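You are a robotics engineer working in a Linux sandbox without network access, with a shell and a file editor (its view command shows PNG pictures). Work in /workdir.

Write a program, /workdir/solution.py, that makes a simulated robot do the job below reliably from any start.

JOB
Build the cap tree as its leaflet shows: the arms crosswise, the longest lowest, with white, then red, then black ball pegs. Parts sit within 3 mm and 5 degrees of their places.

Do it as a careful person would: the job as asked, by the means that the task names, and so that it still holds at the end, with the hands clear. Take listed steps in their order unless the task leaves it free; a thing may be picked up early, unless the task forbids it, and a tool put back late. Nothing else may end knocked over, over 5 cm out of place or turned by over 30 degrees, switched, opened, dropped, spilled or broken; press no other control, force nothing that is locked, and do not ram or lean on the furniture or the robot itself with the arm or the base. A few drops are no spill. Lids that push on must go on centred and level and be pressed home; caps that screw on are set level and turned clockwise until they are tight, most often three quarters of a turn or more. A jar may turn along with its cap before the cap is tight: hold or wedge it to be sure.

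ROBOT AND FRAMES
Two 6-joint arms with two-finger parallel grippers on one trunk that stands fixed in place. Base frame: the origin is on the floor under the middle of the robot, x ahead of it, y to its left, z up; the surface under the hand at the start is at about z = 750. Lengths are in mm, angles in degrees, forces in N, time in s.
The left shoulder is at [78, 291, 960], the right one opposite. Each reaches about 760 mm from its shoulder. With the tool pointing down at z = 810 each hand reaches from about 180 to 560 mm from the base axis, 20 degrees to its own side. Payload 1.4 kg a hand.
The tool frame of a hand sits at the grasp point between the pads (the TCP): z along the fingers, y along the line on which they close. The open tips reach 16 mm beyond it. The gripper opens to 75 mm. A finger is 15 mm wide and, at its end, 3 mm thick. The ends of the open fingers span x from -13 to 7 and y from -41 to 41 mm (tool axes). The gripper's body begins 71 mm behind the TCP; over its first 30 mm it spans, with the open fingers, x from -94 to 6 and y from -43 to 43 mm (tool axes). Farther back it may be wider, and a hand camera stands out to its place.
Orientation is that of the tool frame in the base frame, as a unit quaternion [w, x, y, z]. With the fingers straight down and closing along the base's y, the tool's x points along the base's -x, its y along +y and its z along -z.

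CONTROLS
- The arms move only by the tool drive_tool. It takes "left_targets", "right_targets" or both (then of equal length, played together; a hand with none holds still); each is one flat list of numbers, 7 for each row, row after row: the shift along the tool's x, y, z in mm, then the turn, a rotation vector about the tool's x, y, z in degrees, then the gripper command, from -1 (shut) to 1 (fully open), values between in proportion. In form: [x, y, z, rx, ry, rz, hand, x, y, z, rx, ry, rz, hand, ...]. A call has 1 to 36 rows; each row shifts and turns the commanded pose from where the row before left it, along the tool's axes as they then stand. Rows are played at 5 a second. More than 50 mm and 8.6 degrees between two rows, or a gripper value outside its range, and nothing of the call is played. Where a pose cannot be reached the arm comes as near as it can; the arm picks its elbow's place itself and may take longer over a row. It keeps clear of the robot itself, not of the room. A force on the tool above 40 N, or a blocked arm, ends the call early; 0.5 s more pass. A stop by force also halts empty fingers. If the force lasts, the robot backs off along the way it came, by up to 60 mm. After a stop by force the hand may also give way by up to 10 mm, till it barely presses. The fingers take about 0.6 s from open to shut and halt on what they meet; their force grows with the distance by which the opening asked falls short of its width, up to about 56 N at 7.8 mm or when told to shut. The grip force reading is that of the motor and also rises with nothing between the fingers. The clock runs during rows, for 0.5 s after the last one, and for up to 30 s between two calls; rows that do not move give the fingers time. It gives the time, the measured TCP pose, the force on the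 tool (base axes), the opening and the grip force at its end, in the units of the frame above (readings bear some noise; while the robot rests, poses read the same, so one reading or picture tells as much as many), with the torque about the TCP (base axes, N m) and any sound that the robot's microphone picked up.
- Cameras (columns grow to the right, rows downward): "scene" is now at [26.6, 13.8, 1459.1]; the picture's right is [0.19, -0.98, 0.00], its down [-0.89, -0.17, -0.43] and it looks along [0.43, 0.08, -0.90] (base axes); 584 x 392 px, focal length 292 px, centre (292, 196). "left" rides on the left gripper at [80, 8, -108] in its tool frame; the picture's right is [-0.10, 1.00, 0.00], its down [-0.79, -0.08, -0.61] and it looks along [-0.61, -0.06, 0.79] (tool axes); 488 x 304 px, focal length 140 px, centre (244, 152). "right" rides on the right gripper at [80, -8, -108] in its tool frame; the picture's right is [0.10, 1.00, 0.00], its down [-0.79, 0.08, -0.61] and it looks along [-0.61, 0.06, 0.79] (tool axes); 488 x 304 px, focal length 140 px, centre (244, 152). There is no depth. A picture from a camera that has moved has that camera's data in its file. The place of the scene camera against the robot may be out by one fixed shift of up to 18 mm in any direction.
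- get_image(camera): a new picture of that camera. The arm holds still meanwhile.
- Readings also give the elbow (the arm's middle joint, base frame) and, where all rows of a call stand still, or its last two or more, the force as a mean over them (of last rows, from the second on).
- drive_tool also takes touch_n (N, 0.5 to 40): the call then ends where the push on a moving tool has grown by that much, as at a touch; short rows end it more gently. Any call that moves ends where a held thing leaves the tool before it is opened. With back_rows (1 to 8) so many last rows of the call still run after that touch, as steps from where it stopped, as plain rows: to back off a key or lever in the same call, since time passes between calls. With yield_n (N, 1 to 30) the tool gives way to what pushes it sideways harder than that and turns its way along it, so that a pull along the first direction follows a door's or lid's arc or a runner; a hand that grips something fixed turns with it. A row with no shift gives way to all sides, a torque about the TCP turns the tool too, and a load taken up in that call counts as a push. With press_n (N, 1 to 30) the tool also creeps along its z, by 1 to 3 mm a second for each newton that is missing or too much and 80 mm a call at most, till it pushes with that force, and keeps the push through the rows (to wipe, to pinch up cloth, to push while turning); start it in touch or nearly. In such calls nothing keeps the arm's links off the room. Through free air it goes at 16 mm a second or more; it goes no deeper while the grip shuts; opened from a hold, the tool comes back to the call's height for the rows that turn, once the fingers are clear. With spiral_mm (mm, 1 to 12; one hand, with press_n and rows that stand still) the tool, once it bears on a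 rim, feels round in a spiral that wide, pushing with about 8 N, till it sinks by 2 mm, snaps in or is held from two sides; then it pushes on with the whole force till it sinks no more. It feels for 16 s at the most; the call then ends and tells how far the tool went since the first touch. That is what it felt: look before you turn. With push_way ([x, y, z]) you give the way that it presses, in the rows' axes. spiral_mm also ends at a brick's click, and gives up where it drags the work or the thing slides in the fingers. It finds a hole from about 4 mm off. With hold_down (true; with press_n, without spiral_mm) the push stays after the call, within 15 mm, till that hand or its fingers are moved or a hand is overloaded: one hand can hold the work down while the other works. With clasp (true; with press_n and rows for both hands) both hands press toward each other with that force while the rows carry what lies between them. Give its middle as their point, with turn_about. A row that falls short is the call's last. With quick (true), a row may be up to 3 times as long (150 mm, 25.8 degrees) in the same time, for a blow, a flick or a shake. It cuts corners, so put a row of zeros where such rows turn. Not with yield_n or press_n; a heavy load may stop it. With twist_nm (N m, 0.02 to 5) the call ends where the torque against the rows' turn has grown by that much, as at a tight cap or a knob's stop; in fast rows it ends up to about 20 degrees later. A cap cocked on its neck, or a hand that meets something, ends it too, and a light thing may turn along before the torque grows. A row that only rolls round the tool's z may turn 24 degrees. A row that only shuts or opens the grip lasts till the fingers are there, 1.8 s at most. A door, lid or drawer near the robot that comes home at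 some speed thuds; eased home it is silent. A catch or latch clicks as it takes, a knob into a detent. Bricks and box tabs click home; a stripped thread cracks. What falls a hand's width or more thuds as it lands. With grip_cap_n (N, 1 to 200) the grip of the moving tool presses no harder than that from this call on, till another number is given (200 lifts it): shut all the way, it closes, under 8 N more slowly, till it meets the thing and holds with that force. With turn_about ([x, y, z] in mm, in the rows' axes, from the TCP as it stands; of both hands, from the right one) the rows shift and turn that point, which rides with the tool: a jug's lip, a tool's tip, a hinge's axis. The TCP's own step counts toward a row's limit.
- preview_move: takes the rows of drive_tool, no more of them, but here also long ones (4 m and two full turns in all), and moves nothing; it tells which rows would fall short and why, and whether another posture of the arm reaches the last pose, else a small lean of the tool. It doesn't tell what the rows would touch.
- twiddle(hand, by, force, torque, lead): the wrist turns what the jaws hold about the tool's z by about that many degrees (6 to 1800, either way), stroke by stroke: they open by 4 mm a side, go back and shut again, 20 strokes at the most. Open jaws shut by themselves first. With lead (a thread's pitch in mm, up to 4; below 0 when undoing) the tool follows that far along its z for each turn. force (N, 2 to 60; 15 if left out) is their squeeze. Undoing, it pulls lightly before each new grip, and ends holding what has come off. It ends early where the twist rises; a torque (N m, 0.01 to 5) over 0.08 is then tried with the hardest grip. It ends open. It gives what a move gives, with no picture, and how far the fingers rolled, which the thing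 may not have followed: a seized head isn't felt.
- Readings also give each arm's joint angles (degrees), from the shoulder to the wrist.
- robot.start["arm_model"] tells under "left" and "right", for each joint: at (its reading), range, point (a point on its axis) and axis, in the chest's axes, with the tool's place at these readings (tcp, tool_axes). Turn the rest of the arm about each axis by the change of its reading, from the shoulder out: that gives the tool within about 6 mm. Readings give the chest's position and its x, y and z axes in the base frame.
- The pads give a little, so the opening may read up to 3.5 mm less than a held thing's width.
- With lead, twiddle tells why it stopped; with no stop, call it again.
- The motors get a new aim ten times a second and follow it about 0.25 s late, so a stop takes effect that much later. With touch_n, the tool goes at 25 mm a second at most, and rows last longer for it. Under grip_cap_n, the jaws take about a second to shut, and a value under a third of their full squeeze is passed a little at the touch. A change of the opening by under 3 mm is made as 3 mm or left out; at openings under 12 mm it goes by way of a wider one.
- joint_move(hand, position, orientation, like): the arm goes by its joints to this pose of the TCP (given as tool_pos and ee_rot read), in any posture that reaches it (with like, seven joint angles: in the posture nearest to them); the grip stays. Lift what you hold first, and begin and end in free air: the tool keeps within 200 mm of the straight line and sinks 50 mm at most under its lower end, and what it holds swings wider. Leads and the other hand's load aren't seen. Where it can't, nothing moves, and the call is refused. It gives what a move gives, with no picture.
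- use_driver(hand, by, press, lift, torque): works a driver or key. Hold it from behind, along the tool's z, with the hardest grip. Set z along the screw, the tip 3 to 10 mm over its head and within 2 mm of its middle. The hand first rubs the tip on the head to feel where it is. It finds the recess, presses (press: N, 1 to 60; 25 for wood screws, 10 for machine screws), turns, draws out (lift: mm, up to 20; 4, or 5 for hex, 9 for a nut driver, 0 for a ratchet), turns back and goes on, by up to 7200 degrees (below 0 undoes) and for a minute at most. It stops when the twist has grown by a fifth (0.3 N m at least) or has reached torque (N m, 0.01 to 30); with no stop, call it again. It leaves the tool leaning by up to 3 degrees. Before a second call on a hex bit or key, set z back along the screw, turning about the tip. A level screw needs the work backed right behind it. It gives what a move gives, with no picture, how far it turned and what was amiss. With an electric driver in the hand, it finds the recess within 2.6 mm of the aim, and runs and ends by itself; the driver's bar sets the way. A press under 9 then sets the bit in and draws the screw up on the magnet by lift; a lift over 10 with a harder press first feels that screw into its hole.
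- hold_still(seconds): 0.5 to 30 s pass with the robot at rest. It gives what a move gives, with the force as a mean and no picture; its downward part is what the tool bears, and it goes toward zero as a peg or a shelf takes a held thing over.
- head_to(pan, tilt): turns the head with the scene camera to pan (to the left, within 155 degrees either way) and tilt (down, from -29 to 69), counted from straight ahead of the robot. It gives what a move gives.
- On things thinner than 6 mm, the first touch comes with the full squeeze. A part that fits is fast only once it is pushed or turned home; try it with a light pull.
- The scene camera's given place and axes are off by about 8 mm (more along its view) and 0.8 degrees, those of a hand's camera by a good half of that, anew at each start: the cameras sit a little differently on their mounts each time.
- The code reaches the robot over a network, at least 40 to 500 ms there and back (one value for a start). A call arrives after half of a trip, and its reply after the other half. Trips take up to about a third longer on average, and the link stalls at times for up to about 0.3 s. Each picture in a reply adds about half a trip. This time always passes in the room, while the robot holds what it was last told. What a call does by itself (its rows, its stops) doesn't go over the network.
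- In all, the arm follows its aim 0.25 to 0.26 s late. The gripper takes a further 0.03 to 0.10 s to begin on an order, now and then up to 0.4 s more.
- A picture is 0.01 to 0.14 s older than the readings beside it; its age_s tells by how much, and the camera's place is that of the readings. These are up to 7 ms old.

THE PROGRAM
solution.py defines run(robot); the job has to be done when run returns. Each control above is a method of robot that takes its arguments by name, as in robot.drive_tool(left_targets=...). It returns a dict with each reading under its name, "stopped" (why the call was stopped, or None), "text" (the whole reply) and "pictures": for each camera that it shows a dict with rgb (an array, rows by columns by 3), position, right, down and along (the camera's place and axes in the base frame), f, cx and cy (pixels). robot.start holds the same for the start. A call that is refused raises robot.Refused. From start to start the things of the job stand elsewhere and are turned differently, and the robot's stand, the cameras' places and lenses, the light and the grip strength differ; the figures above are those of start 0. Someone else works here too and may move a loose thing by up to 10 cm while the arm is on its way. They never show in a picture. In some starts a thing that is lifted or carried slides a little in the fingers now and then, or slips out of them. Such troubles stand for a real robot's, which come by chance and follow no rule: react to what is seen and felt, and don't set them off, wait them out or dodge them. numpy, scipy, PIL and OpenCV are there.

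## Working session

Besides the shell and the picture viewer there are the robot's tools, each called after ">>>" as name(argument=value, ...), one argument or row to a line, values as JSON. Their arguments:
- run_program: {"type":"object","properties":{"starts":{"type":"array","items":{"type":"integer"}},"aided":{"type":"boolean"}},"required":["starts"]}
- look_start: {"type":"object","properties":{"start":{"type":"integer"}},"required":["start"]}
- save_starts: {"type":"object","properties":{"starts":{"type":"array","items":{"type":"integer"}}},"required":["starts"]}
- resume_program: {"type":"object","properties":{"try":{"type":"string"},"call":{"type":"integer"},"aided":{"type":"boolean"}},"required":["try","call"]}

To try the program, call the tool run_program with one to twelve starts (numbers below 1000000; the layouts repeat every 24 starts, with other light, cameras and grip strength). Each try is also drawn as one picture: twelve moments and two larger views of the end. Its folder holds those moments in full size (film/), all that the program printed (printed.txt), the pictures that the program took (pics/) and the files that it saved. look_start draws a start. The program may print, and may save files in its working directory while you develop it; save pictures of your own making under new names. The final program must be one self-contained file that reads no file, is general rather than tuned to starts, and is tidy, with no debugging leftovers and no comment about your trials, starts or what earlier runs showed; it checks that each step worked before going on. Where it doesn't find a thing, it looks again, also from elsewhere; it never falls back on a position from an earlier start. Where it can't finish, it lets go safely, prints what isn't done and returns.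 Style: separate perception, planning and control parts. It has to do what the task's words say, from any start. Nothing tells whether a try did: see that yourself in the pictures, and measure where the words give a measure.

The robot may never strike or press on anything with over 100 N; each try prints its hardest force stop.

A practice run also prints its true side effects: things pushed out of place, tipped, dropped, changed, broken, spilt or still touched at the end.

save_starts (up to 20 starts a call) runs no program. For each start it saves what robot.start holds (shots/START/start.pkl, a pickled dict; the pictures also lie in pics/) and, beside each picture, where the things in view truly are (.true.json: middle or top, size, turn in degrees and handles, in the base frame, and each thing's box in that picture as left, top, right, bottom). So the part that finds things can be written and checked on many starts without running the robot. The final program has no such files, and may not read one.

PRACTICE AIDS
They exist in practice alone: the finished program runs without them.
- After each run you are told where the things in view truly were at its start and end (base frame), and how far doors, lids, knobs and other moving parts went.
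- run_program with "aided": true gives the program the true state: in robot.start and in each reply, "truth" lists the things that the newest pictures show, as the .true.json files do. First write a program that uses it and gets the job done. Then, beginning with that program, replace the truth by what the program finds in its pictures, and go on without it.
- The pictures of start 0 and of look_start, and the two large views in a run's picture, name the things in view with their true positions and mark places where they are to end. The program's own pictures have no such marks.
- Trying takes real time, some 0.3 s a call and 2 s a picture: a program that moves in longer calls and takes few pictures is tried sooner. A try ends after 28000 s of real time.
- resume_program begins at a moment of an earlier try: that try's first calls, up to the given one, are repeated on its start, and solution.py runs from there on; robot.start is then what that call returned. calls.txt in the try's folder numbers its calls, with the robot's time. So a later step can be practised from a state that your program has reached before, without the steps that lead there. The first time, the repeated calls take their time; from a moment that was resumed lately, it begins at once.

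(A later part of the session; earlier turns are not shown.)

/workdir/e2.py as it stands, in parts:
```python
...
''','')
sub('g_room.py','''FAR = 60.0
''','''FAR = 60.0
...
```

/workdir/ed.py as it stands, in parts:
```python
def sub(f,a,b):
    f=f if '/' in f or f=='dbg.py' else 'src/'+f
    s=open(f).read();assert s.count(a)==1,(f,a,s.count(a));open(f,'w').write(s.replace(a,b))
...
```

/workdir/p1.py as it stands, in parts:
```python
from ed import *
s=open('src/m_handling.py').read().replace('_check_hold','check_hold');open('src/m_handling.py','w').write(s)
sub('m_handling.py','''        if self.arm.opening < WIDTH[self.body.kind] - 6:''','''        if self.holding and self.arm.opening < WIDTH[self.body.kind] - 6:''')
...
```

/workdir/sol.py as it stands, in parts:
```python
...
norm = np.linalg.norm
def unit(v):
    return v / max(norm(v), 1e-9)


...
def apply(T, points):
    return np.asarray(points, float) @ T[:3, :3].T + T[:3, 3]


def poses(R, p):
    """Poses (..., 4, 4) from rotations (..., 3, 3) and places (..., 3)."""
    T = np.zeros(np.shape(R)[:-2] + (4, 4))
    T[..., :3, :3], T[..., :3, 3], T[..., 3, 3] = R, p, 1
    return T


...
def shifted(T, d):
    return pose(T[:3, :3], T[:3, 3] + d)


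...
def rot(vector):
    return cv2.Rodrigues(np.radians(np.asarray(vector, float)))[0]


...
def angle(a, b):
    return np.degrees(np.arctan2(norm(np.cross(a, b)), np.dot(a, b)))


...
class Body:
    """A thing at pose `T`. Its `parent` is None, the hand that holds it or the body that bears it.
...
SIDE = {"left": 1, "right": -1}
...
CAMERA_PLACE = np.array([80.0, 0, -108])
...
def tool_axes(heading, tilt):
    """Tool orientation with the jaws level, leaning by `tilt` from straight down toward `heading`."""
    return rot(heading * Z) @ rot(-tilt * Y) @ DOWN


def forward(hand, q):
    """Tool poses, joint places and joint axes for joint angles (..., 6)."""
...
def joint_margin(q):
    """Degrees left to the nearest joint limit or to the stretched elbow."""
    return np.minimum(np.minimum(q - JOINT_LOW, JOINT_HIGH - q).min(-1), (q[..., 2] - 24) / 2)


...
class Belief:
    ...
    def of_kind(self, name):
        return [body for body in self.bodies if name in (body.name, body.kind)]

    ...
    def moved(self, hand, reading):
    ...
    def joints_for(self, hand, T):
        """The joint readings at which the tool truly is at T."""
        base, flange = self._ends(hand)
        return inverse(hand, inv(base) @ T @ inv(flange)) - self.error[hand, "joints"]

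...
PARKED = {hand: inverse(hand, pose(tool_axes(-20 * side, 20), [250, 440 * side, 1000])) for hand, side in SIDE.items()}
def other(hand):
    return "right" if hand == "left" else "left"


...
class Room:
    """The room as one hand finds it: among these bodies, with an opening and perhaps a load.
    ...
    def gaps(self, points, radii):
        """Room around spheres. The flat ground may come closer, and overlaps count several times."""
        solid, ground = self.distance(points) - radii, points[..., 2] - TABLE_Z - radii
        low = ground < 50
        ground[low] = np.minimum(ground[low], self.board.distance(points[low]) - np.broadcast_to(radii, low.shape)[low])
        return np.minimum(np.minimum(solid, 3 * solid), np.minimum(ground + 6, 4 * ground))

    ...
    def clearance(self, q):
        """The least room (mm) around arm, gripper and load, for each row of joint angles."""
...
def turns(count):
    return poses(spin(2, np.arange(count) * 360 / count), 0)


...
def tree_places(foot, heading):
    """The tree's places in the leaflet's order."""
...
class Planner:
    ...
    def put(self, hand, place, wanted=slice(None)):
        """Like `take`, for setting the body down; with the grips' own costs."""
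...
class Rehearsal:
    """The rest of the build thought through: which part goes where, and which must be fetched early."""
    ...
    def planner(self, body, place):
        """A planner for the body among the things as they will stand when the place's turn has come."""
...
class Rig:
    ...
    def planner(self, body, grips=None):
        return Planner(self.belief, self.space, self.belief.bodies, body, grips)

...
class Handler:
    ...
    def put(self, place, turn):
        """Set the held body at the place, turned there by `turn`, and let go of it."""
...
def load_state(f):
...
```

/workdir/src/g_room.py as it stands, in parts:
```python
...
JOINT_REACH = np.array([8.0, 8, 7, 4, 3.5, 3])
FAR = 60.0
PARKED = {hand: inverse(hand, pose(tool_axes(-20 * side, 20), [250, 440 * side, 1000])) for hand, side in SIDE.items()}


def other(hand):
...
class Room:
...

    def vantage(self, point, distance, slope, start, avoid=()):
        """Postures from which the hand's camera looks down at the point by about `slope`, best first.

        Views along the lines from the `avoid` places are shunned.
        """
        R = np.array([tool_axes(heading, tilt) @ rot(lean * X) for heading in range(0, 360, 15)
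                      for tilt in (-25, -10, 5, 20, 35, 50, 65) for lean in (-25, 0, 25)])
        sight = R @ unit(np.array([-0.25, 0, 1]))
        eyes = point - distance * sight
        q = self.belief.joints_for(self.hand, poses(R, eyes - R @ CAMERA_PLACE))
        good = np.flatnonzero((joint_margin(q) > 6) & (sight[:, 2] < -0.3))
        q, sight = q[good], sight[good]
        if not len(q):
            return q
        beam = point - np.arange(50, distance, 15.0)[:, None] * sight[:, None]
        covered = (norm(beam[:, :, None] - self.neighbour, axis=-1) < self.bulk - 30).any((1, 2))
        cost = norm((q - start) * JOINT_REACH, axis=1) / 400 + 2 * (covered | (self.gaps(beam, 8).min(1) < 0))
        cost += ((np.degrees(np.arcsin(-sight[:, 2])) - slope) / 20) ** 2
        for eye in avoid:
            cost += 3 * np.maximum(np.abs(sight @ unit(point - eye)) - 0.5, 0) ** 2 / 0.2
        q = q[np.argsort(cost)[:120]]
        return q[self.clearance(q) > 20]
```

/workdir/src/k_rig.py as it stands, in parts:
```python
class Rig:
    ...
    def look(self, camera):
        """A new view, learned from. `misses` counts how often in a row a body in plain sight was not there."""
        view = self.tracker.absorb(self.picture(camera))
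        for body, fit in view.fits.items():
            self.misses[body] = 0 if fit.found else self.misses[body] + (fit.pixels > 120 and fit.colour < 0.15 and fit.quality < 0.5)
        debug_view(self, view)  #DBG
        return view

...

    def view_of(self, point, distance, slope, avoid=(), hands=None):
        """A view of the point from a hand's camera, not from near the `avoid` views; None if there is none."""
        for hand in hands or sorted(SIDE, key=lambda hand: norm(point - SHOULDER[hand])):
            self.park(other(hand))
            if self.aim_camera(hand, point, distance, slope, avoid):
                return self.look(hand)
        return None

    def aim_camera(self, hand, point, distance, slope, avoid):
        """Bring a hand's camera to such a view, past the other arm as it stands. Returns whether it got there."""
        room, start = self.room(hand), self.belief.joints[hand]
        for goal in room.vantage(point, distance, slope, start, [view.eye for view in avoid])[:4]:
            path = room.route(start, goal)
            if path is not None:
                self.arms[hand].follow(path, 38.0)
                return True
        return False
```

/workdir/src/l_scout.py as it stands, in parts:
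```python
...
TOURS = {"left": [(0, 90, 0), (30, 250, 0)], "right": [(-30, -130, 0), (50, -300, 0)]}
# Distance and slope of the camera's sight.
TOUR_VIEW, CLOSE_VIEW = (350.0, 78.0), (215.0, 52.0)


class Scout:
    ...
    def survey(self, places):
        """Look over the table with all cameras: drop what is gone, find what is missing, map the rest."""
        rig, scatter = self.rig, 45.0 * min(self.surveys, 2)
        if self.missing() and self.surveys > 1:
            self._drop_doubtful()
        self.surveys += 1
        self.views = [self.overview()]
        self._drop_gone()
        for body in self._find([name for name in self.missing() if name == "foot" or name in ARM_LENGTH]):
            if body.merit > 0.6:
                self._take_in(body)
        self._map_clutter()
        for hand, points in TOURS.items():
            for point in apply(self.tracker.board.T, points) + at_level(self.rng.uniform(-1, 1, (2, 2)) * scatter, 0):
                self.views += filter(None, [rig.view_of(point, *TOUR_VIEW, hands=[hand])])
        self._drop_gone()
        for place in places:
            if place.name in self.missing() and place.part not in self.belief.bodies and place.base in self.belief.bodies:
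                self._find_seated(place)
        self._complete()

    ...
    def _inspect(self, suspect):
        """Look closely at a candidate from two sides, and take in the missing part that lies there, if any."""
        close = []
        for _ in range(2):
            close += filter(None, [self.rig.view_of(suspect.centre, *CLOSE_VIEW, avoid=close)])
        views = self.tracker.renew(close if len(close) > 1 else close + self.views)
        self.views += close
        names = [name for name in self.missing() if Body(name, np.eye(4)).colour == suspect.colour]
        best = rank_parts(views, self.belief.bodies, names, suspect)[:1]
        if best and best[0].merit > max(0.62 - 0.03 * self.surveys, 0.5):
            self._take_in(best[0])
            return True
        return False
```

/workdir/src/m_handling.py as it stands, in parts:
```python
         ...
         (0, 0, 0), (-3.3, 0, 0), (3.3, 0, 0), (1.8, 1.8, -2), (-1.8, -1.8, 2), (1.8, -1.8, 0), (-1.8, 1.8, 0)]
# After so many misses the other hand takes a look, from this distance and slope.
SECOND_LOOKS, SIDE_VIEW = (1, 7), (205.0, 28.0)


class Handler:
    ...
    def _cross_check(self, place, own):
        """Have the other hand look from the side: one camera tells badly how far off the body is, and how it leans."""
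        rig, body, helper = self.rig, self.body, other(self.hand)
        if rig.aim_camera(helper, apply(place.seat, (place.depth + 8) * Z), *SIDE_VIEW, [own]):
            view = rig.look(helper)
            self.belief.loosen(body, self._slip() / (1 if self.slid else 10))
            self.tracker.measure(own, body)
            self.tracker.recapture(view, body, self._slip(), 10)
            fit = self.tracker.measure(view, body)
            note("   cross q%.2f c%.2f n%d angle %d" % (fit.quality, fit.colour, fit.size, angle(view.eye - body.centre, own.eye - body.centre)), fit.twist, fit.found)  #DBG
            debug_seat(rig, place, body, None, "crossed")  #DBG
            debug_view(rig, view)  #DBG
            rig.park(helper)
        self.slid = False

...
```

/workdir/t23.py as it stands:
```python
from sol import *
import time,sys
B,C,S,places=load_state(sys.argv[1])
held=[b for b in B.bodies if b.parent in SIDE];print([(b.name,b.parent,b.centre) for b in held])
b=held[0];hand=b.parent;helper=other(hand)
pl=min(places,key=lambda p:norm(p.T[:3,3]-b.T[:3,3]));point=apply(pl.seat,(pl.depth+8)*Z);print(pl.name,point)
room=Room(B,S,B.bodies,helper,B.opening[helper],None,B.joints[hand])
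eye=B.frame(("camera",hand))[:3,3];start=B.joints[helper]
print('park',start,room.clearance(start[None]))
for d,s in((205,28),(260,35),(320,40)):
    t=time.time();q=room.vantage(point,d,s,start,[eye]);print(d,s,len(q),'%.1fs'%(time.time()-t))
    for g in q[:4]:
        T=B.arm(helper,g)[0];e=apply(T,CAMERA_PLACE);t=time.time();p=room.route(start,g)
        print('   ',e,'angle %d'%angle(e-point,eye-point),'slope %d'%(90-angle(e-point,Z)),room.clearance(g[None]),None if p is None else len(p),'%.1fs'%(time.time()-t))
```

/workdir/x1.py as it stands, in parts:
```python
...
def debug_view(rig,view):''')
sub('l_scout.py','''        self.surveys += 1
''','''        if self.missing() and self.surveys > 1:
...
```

```bash
cd /workdir && export OMP_NUM_THREADS=1 && grep -c "cross q" runs/01[2-6]*/log.txt | tr '\n' ' '; cat > t24.py <<'E'
from sol import *
import time,sys
def vantage(self, point, distance, slope, start, avoid, gaze):
    R = np.array([tool_axes(heading, tilt) @ rot(lean * X) for heading in range(0, 360, 15)
                  for tilt in (-25, -10, 5, 20, 35, 50, 65) for lean in (-25, 0, 25)])
    sight = np.vstack([R @ unit(np.array(g)) for g in gaze]);R=np.vstack([R]*len(gaze))
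    eyes = point - distance * sight
    q = self.belief.joints_for(self.hand, poses(R, eyes - R @ CAMERA_PLACE))
    good = np.flatnonzero((joint_margin(q) > 6) & (sight[:, 2] < -0.15))
    q, sight = q[good], sight[good]
    ok=self.clearance(q)>20;q,sight=q[ok],sight[ok]
    beam = point - np.arange(50, distance, 15.0)[:, None] * sight[:, None]
    covered = (norm(beam[:, :, None] - self.neighbour, axis=-1) < self.bulk - 30).any((1, 2))| (self.gaps(beam, 8).min(1) < 0)
    a=np.degrees(np.arccos(np.abs(sight@unit(point-avoid))))
    return int(((a>45)&~covered).sum())
for f in sys.argv[1:]:
    B,C,S,places=load_state(f)
    for h in SIDE: B.moved(h,forward(h,PARKED[h])[0])
    R=Rehearsal(B,S,tree_places(B.of_kind('foot')[0],0))
    for pl in R.places:
        b=R.parts[pl];P=R.planner(b,pl);c={h:P.put(h,pl) for h in SIDE};hand=min(c,key=lambda h:c[h].min());j,k=np.unravel_index(c[hand].argmin(),c[hand].shape)
        T=shifted(pl.T@P.turns[k],(pl.depth+4)*Z)@P.grips.poses[j];q=B.joints_for(hand,T);helper=other(hand)
        room=Room(B,S,P.others+[Body(b.name,shifted(pl.T,(pl.depth+4)*Z))],helper,75,None,q);point=apply(pl.T,(pl.depth+8)*Z);eye=apply(T,CAMERA_PLACE)
        print(pl.name,hand,np.int32(point),'own slope %d'%(90-angle(eye-point,Z)),[[vantage(room,point,d,28,PARKED[helper],eye,g) for d in (160,205,250,300,350)] for g in ([(-.25,0,1)],[(-.25,.7,1),(-.25,-.7,1)])])
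E
python3 t24.py runs/017_start16/states1.pkl runs/017_start9/states1.pkl
```

```text
runs/012_start24/log.txt:0 runs/012_start26/log.txt:0 runs/012_start28/log.txt:0 runs/012_start29/log.txt:0 runs/012_start34/log.txt:0 runs/012_start36/log.txt:0 runs/012_start38/log.txt:0 runs/012_start39/log.txt:0 runs/012_start41/log.txt:0 runs/012_start43/log.txt:0 runs/012_start44/log.txt:0 runs/012_start46/log.txt:0 runs/013_start44/log.txt:0 runs/014_start44/log.txt:0 runs/015_start24/log.txt:0 runs/015_start41/log.txt:0 runs/015_start44/log.txt:0 runs/016_start0/log.txt:0 runs/016_start1/log.txt:0 runs/016_start2/log.txt:0 runs/016_start3/log.txt:0 runs/016_start4/log.txt:0 runs/016_start5/log.txt:0 runs/016_start6/log.txt:0 runs/016_start7/log.txt:0 long arm right [405 -16 888] own slope 38 [[0, 0, 0, 12, 41], [0, 8, 49, 91, 75]]
block left [405 -16 888] own slope 38 [[0, 0, 0, 34, 50], [9, 25, 104, 123, 105]]
white peg left [406 127 870] own slope 36 [[0, 0, 0, 19, 49], [3, 8, 55, 83, 89]]
white peg right [ 405 -160  870] own slope 36 [[0, 0, 0, 16, 48], [1, 8, 52, 80, 80]]
medium arm right [405 -16 974] own slope 29 [[0, 0, 0, 13, 17], [0, 5, 31, 47, 45]]
block left [405 -16 974] own slope 30 [[0, 0, 0, 9, 14], [0, 7, 34, 42, 40]]
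red peg left [291 -16 956] own slope 36 [[0, 0, 0, 23, 19], [5, 23, 78, 70, 46]]
red peg right [519 -17 956] own slope 27 [[0, 0, 0, 23, 36], [4, 11, 53, 74, 80]]
short arm left [ 405  -16 1060] own slope 14 [[0, 0, 2, 25, 15], [0, 15, 54, 45, 25]]
top right [ 405  -16 1060] own slope 30 [[0, 0, 0, 22, 21], [4, 28, 66, 66, 43]]
black peg right [ 405 -100 1042] own slope 36 [[0, 0, 0, 13, 18], [0, 4, 27, 52, 41]]
black peg left [ 405   67 1042] own slope 36 [[0, 0, 0, 13, 19], [0, 3, 25, 46, 39]]
long arm left [325 144 888] own slope 38 [[0, 0, 0, 2, 27], [0, 4, 32, 54, 42]]
block left [325 144 888] own slope 38 [[0, 0, 0, 31, 50], [0, 18, 91, 97, 83]]
white peg left [300   2 869] own slope 36 [[0, 0, 0, 26, 36], [0, 12, 97, 106, 67]]
white peg left [350 286 870] own slope 36 [[0, 0, 0, 7, 23], [0, 0, 19, 29, 40]]
medium arm left [325 144 974] own slope 38 [[0, 0, 0, 22, 30], [1, 14, 49, 68, 58]]
block left [325 144 974] own slope 38 [[0, 0, 0, 20, 30], [2, 20, 58, 66, 58]]
red peg left [437 124 956] own slope 35 [[0, 0, 0, 6, 13], [0, 0, 9, 19, 21]]
red peg left [213 163 956] own slope 35 [[0, 0, 0, 19, 22], [1, 10, 40, 56, 58]]
short arm right [ 325  143 1060] own slope 9 [[0, 0, 6, 7, 0], [0, 18, 35, 25, 4]]
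top left [ 325  143 1060] own slope 30 [[0, 0, 0, 21, 21], [3, 24, 62, 51, 38]]
black peg left [ 339  226 1042] own slope 35 [[0, 0, 0, 7, 5], [0, 0, 5, 19, 17]]
black peg left [ 310   61 1042] own slope 36 [[0, 0, 0, 20, 18], [6, 19, 61, 59, 37]]
```

```bash
cd /workdir && export OMP_NUM_THREADS=1 && cp -r src old/src_ctx7 && python3 - <<'E'
from ed import *
sub('g_room.py','''    def vantage(self, point, distance, slope, start, avoid=()):
        """Postures from which the hand's camera looks down at the point by about `slope`, best first.

        Views along the lines from the `avoid` places are shunned.
        """
        R = np.array([tool_axes(heading, tilt) @ rot(lean * X) for heading in range(0, 360, 15)
                      for tilt in (-25, -10, 5, 20, 35, 50, 65) for lean in (-25, 0, 25)])
        sight = R @ unit(np.array([-0.25, 0, 1]))
        eyes = point - distance * sight
        q = self.belief.joints_for(self.hand, poses(R, eyes - R @ CAMERA_PLACE))
''','''    def vantage(self, point, outlook, start, avoid=()):
        """Postures that give the hand's camera this outlook on the point, best first.

        Views along the lines from the `avoid` places are shunned.
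        """
        distance, slope, askance = outlook
        R = np.array([tool_axes(heading, tilt) @ rot(lean * X) for heading in range(0, 360, 15)
                      for tilt in (-25, -10, 5, 20, 35, 50, 65) for lean in (-25, 0, 25)])
        sight = np.vstack([R @ unit(np.array([-0.25, aside, 1])) for aside in {askance, -askance}])
        R = np.resize(R, (len(sight), 3, 3))
        q = self.belief.joints_for(self.hand, poses(R, point - distance * sight - R @ CAMERA_PLACE))
''')
sub('g_room.py','''        q = q[np.argsort(cost)[:120]]
''','''        q = q[np.argsort(cost)[:400 if askance else 120]]
''')
sub('g_room.py','''FAR = 60.0
''','''FAR = 60.0
# Outlooks of a hand's camera: its distance, the slope of its sight, and how far to the side of the fingers it looks.
TOUR_VIEW, CLOSE_VIEW, SIDE_VIEW = (350.0, 78.0, 0.0), (215.0, 52.0, 0.0), (230.0, 28.0, 0.7)
''')
sub('l_scout.py','''# Distance and slope of the camera's sight.
TOUR_VIEW, CLOSE_VIEW = (350.0, 78.0), (215.0, 52.0)
''','')
sub('l_scout.py','*TOUR_VIEW','TOUR_VIEW')
sub('l_scout.py','*CLOSE_VIEW','CLOSE_VIEW')
sub('m_handling.py','''# After so many misses the other hand takes a look, from this distance and slope.
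SECOND_LOOKS, SIDE_VIEW = (1, 7), (205.0, 28.0)
''','''# After so many misses the other hand takes a look.
SECOND_LOOKS = (1, 7)
''')
sub('m_handling.py','*SIDE_VIEW','SIDE_VIEW')
sub('k_rig.py','def view_of(self, point, distance, slope, avoid=(), hands=None):','def view_of(self, point, outlook, avoid=(), hands=None):')
sub('k_rig.py','self.aim_camera(hand, point, distance, slope, avoid):','self.aim_camera(hand, point, outlook, avoid):')
sub('k_rig.py','def aim_camera(self, hand, point, distance, slope, avoid):','def aim_camera(self, hand, point, outlook, avoid):')
sub('k_rig.py','room.vantage(point, distance, slope, start,','room.vantage(point, outlook, start,')
E
python3 build.py && python3 lint.py solution.py; sed -i 's/for d,s in ((205,28),(260,35),(320,40)):/for d,s in ((205,28),(230,28),(260,28)):/; s/room.vantage(point,d,s,start/room.vantage(point,(d,s,.7),start/' t23.py; python3 t23.py runs/017_start16/statet65.pkl; cat src/j_arms.py src/e_tracking.py
```

```text
attr? room.min 1592
attr? room.argmax 2425
attr? (share * place).sum 663
[('white peg', 'right', array([259.5, -14.9, 906.3]))]
white peg [260.8 -18.1 870.6]
park [-39.4 -12.4 110.   72.   73.1 -57.6] [203.8]
205 28 12 0.0s
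    [257.8 162.7 967.1] angle 65 slope 28 [23.8] 45 0.0s
    [237.8 155.8 976.7] angle 58 slope 31 [32.1] 44 0.0s
    [266.  155.8 979. ] angle 65 slope 31 [40.6] 46 0.0s
    [304.7 157.3 967.1] angle 76 slope 28 [21.4] 48 0.0s
260 35 34 0.0s
    [ 231.6  202.4 1005.1] angle 58 slope 31 [65.8] 38 0.0s
    [ 267.4  202.4 1008.1] angle 65 slope 31 [72.5] 41 0.0s
    [257.  211.2 993. ] angle 65 slope 28 [59.9] 39 0.0s
    [ 210.1  196.6 1008.1] angle 53 slope 31 [73.] 38 0.0s
320 40 50 0.0s
    [ 224.8  253.3 1036.2] angle 58 slope 31 [111.5] 31 0.0s
    [ 198.4  246.2 1039.9] angle 53 slope 31 [117.3] 30 0.0s
    [ 268.9  253.3 1039.9] angle 65 slope 31 [108.6] 36 0.0s
    [ 316.6  244.9 1044.2] angle 72 slope 32 [54.2] 37 0.0s
# =============================================================================
# Control: the arms
# =============================================================================

# The soft joints trail their command by more than this (mm, degrees) only where the arm has met something.
BUMP_LAG = np.array([9.0, 3.0])


class Trouble(Exception):
    """A step did not go as planned."""


class Misplaced(Trouble):
    """A thing is not where it was believed to be."""


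class Shifted(Trouble):
    """A thing has been found a little way from where the plan had it."""


class Arm:
    """Moves one hand. Poses given to it are where the tool is truly to be."""

    def __init__(self, robot, belief, hand):
        self.robot, self.belief, self.hand = robot, belief, hand
        self.aim, self.grip = tool_reading(robot.start, hand), 1.0

    @property
    def tool(self):
        return self.belief.frame(self.hand)

    @property
    def reading(self):
        return forward(self.hand, self.belief.joints[self.hand])[0]

    @property
    def opening(self):
        return self.belief.opening[self.hand]

    @property
    def strain(self):
        """How far the tool trails its command; above 1 it has met something."""
        lag = gap_between(self.reading, self.aim, self.reading[:3, 3])
        return (norm(lag.reshape(2, 3), axis=1) / BUMP_LAG).max()

    def play(self, aims, **options):
        """Send the commanded pose through the aims, a row each. Returns whether it was stopped."""
        for first in range(0, len(aims), 36):
            rows = []
            for aim in aims[first:first + 36]:
                step, self.aim = inv(self.aim) @ aim, aim
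                rows += [*step[:3, 3], *rotvec(step[:3, :3]), self.grip]
            reply = self.robot.drive_tool(**{f"{self.hand}_targets": [float(x) for x in rows]}, **options)
            self.belief.read(reply)
            stopped = reply["stopped"] or any("out of reach" in key for key in reply)
            self.reply = reply  #DBG
            note("play", self.hand, len(rows) // 7, options, "lag", gap_between(self.reading, self.aim, self.reading[:3, 3]), "F", np.array(reply[self.hand + "_ft_force"]), "gap", self.opening, stopped)  #DBG
            if stopped:
                self.aim = self.reading
                return True
        return False

    def follow(self, path, pace):
        """Go along a path of joint angles, at most `pace` mm a row. After a bump, go back some way."""
        if self._trace(path, pace) or self.strain > 1:
            reached = norm((path - self.belief.joints[self.hand]) * JOINT_REACH, axis=1).argmin()
            self._trace(np.vstack([inverse(self.hand, self.aim), path[reached::-1][:6]]), 20.0)
            self.aim = self.reading
            raise Trouble(f"the {self.hand} arm met something on its way")

    def _trace(self, path, pace):
        tools = forward(self.hand, path)[0]
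        steps = [max(norm(b[:3, 3] - a[:3, 3]) / pace, norm(rotvec(a[:3, :3].T @ b[:3, :3])) / (pace / 5.5))
                 for a, b in zip(tools, tools[1:])]
        along = np.r_[0, np.cumsum(steps)]
        t = np.linspace(0, 1, int(1.25 * along[-1]) + 3)[1:]
        marks = along[-1] * (t - 0.25 * np.sin(2 * np.pi * t) / (2 * np.pi))
        q = np.stack([np.interp(marks, along, path[:, k]) for k in range(6)], -1)
        return self.play(forward(self.hand, q)[0])

    def _shift_aim(self, step, pace):
        n = int(max(norm(step[:3]) / pace, norm(step[3:]) / (pace / 4))) + 1
        return self.play([twist(step * k / n, self.aim[:3, 3]) @ self.aim for k in range(1, n + 1)])

    def push(self, T, pace):
        """Go straight to a pose nearby, by the difference to where the tool is now; it may touch something."""
        q = self.belief.joints_for(self.hand, T)
        if joint_margin(q) < 0.5:
            raise Trouble(f"the {self.hand} hand does not reach that far")
        return self._shift_aim(gap_between(self.reading, forward(self.hand, q)[0], self.reading[:3, 3]), pace)

    def slide(self, T, pace=10.0):
        """Like `push`, through free room. After a bump, go back."""
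        before, strain = self.reading, self.strain
        if self.push(T, pace) or self.strain > max(1, strain):
            self._shift_aim(gap_between(self.aim, before, self.aim[:3, 3]), pace)
            self.aim = self.reading
            raise Trouble(f"the {self.hand} hand met something")

    def settle(self, T, within=0.5, tries=3):
        """Go to a pose nearby and correct for the joints' friction."""
        for _ in range(tries):
            self.slide(T)
            off = gap_between(self.tool, T, T[:3, 3])
            if max(norm(off[:3]), norm(off[3:])) < within or self.strain > 0.7:
                break

    def ease_off(self):
        """Take back the command that presses the tool down."""
        self._shift_aim(np.r_[0, 0, max(self.reading[2, 3] - self.aim[2, 3] - 1, 0), 0, 0, 0], 10.0)

    def set_opening(self, opening):
        self.grip = float(np.clip(2 * opening / FULL_OPENING - 1, -1, 1))
        self.play([self.aim] * 3)



# =============================================================================
# Perception: following the known things from picture to picture
# =============================================================================

BOARD_POINTS = np.array(list(product(range(-165, 170, 15), range(-300, 305, 15), [8.5])), float)
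# A part that has slid home is nearer to its seat than this, and one that has stuck is farther (mm, degrees).
SEATED = np.array([4.5, 8.0])


def sight_noise(view, body):
    """What a fit can't be trusted on: a fraction of a pixel, and the range told from a small outline."""
    sight = body.centre - view.eye
    distance, radius = norm(sight), body.shape.radius
    pixel = distance / view.f
    range_noise = 0.25 * pixel * max(1.0, distance / radius)
    noise = spread(0.15 * pixel, np.degrees(0.25 * pixel / radius))
    noise[:3, :3] += np.outer(sight, sight) * (range_noise / distance) ** 2
    return noise


def colour_match(view, body, blockers):
    """The share of the body's visible surface that has its colour, and the size of that in pixels."""
    shape = body.shape
    points, normals = apply(body.T, shape.skin + 0.5 * shape.normals), shape.normals @ body.T[:3, :3].T
    sight = view.eye - points
    facing = (normals * sight).sum(1) / norm(sight, axis=1)
    points = points[(facing > 0.4) & view.sees(points, list(blockers) + [body.solid])]
    if not len(points):
        return 0.0, 0.0
    uv, depth = view.project(points)
    return view.sample(uv, view.shares[body.colour]).mean(), ((6 * view.f / depth) ** 2).sum()


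class Tracker:
    """Brings pictures into the belief."""

    def __init__(self, belief):
        self.belief, self.board_tone = belief, {}
        self.finger_fits = dict.fromkeys(SIDE, 0)

    @property
    def board(self):
        return self.belief.of_kind("board")[0]

    def frame(self, camera, picture):
        """The view of a new picture, with the robot masked out."""
        belief, view = self.belief, View(camera, picture)
        if camera in SIDE:
            belief.moved(camera, view.T @ inv(belief.mount[camera]))
            self._fit_fingers(view)
        else:
            belief.mount[camera] = view.T
        self._mask_robot(view)
        return view

    def absorb(self, view):
        """Learn from a view. Its `fits` then tell how each body in sight matched."""
        self._register(view)
        self._sort_colours(view)
        order = sorted(self.belief.bodies, key=lambda b: -b.shape.radius)
        view.fits = {body: self.measure(view, body) for body in order if body.parent not in SIDE}
        view.anchor = inv(self.board.T) @ view.T
        return view

    def renew(self, views):
        """Bring earlier views in line with where the board is now believed to be."""
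        for view in views:
            view.T = self.board.T @ view.anchor
        return views

    def rest_on_ground(self, body):
        """Take in that a body which stands about upright on the table or the board does so exactly."""
        base, board = body.T[:3, 3], self.board
        ground, level, deviations = None, TABLE_Z, (0.3, 0.03, 0.03)
        if body is not board:
            sole = body.shape.skin[body.shape.skin[:, 2] < 0.5]
            outside = board.distance(at_level(apply(body.T, sole)[:, :2], board.T[2, 3] + 4))
            on_board, off_board = (outside < 0).mean() > 0.6, outside.min() > 2
            in_rack = min(norm((apply(board.T, [*hole, 0]) - base)[:2]) for hole in RACK_HOLES) < 9
            ground, deviations = board, (0.3, 0.2, 0.2)
            level = board.T[2, 3] + 8 * on_board + 2 * (in_rack and body.kind == "peg")
            if not (on_board or off_board) or abs(base[2] - level) > 6 or angle(body.axis, Z) > 12:
                return
            if body.kind == "peg":
                deviations = (0.3, 0.5, 0.5)
        H = self.belief.between(body, ground, base)[0][2:5]
        self.belief.settle(H, np.r_[level - base[2], rotvec(turn_onto(body.axis, Z))[:2]], deviations)

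    def adopt(self, place):
        """If a loose part sits home at a place of the tree, make it that place's part. Returns whether one does."""
        place.part = None
        if place.base in self.belief.bodies:
            for body in self.belief.of_kind(place.name):
                if body.parent is None and (norm(place.offset(body, place.seat).reshape(2, 3), axis=1) < SEATED).all():
                    place.part = body
                    self.belief.attach(body, place.base)
                    self.rest_in_seat(place)
                    return True
        return False

    def rest_in_seat(self, place):
        """Take in that a seated part has no more play against its base than the fit leaves."""
        part, seat = place.part, place.seat
        H = self.belief.between(part, place.base, seat[:3, 3])[0][:5]
        play = np.array([0.5, 0.5, 0.3, 0.4, 0.4]) * (2 if part.kind == "peg" else 1)
        self.belief.settle(H, -place.offset(part, seat)[:5], play)

    def _aim(self, view):
        view.T = self.belief.frame(("camera", view.camera))

    def _mask_robot(self, view):
        self._aim(view)
        view.mask_shape(CHEST, 18, [body for body in self.belief.bodies if body.kind != "board"])
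        for hand in SIDE:
            T, places, axes = self.belief.arm(hand, self.belief.joints[hand])
            opening = self.belief.opening[hand]
            if hand == view.camera:
                for hull in gripper_hulls(opening):
                    view.paint(view.free, apply(T, hull), 0)
            else:
                spheres = gripper_spheres(opening)
                view.mask_spheres(apply(T, spheres[:, :3]), spheres[:, 3] + 6)
                view.mask_spheres(*link_spheres(places, axes))

    def _fit_fingers(self, view):
        """Find how the camera sits on its gripper, from the first pictures of the empty fingers."""
        belief, hand = self.belief, view.camera
        if self.finger_fits[hand] >= 5 or belief.riders(hand) or belief.opening[hand] < 30:
            return
        self._aim(view)
        T = belief.frame(hand)
        H, S = belief.between(hand, ("camera", hand), T[:3, 3])
        ends = finger_edges(belief.opening[hand])
        fit = Fit([view], lambda _, motion: [apply(motion @ T, p) for p in ends], T[:3, 3], S + spread(1, 0.2))
        if fit.quality > 0.6:
            self.finger_fits[hand] += 1
            belief.learn(H, fit.information, fit.pull, spread((1, 1, 2.5), 1, T[:3, :3]))

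    def _register(self, view):
        """Place the camera against all the things at rest, taken as one."""
        belief = self.belief
        self._aim(view)
        H, S = belief.between(self.board, ("camera", view.camera), view.eye)
        resting = [body.solid for body in belief.bodies if body.parent not in SIDE]
        carried = [body.solid for body in belief.bodies if body.parent in SIDE]
        fit = view.registration = fit_things([view], resting, view.eye, 1.5 * S + spread(1, 0.2), carried)
        if fit.size > 20 and fit.quality > 0.3:
            belief.learn(H, fit.information, fit.pull, spread(2, 0.4))
        self._aim(view)

    def _sort_colours(self, view):
        points = apply(self.board.T, BOARD_POINTS)
        steep = view.eye[2] - points[:, 2] > 0.6 * norm(view.eye - points, axis=1)
        points = points[steep & view.sees(points, [body.solid for body in self.belief.bodies])]
        if len(points) > 150 or (len(points) and view.camera not in self.board_tone):
            self.board_tone[view.camera] = np.median(view.sample(view.project(points)[0], view.tones), 0)
        view.sort_colours(self.board_tone.get(view.camera, self.board_tone["scene"]), self.board)

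    def match(self, view, body, slack=0.0):
        """Fit one body where it is expected, give or take `slack`."""
        belief = self.belief
        self._aim(view)
        H, S = belief.between(body, ("camera", view.camera), body.centre)
        others = [other.solid for other in belief.bodies if other is not body]
        fit = fit_things([view], [body.solid], body.centre, 2 * S + spread(0.7, 0.3) + slack, others)
        fit.sway, fit.strayed = H, fit.misfit(S + 3 * sight_noise(view, body)) > 4.5
        fit.colour, fit.pixels = colour_match(view, Body(body.name, fit.motion @ body.T), others)
        plain = fit.colour > 0.2 or body.kind == "board" or (fit.size > 9 and fit.quality > 0.7)
        fit.found = fit.size > 5 and fit.quality > 0.4 and plain
        return fit

    def measure(self, view, body, fit=None):
        """Learn from a good match of one body. One that is far off is put down to the body having moved."""
        fit = fit or self.match(view, body)
        if fit.found:
            if fit.strayed and body.kind != "board":
                self.belief.loosen(body, np.outer(fit.twist, fit.twist) + np.diag(fit.twist ** 2) / 4)
            self.belief.learn(fit.sway, fit.information, fit.pull, sight_noise(view, body))
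            self._aim(view)
        return fit

    def recapture(self, view, body, slack, tries=24):
        """Look for a body, with all that it bears, that may have moved by as much as `slack`.

        The belief changes only where another pose matches clearly better. Returns whether it did.
        """
        belief, pivot = self.belief, body.centre
        family = belief.family(body)
        others = [other.solid for other in belief.bodies if other not in family]
        near = 2 * belief.between(body, ("camera", view.camera), pivot)[1] + spread(0.7, 0.3)
        self._aim(view)

        def attempt(motion, prior):
            fit = fit_things([view], [(b.shape, motion @ b.T) for b in family], apply(motion, pivot), prior, others)
            return fit.score, fit.quality, fit.motion @ motion

        here = attempt(np.eye(4), near)
        guesses = np.random.default_rng(0).multivariate_normal(np.zeros(6), slack, tries)
        guesses[0] = 0
        score, quality, motion = max((attempt(twist(d, pivot), near + slack / 8) for d in guesses), key=lambda a: a[0])
        colour = colour_match(view, Body(body.name, motion @ body.T), others)[0]
        moved = score > here[0] + 4 + 0.15 * abs(here[0]) and quality > max(0.5, here[1] + 0.08) and colour > 0.3
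        note("   recapture", body.name, "here %.1f %.2f" % here[:2], "best %.1f %.2f c%.2f" % (score, quality, colour), gap_between(body.T, motion @ body.T, pivot), moved)  #DBG
        if moved:
            belief.displace(body, motion @ body.T, slack / 30)
            self.measure(view, body)
        return moved
```

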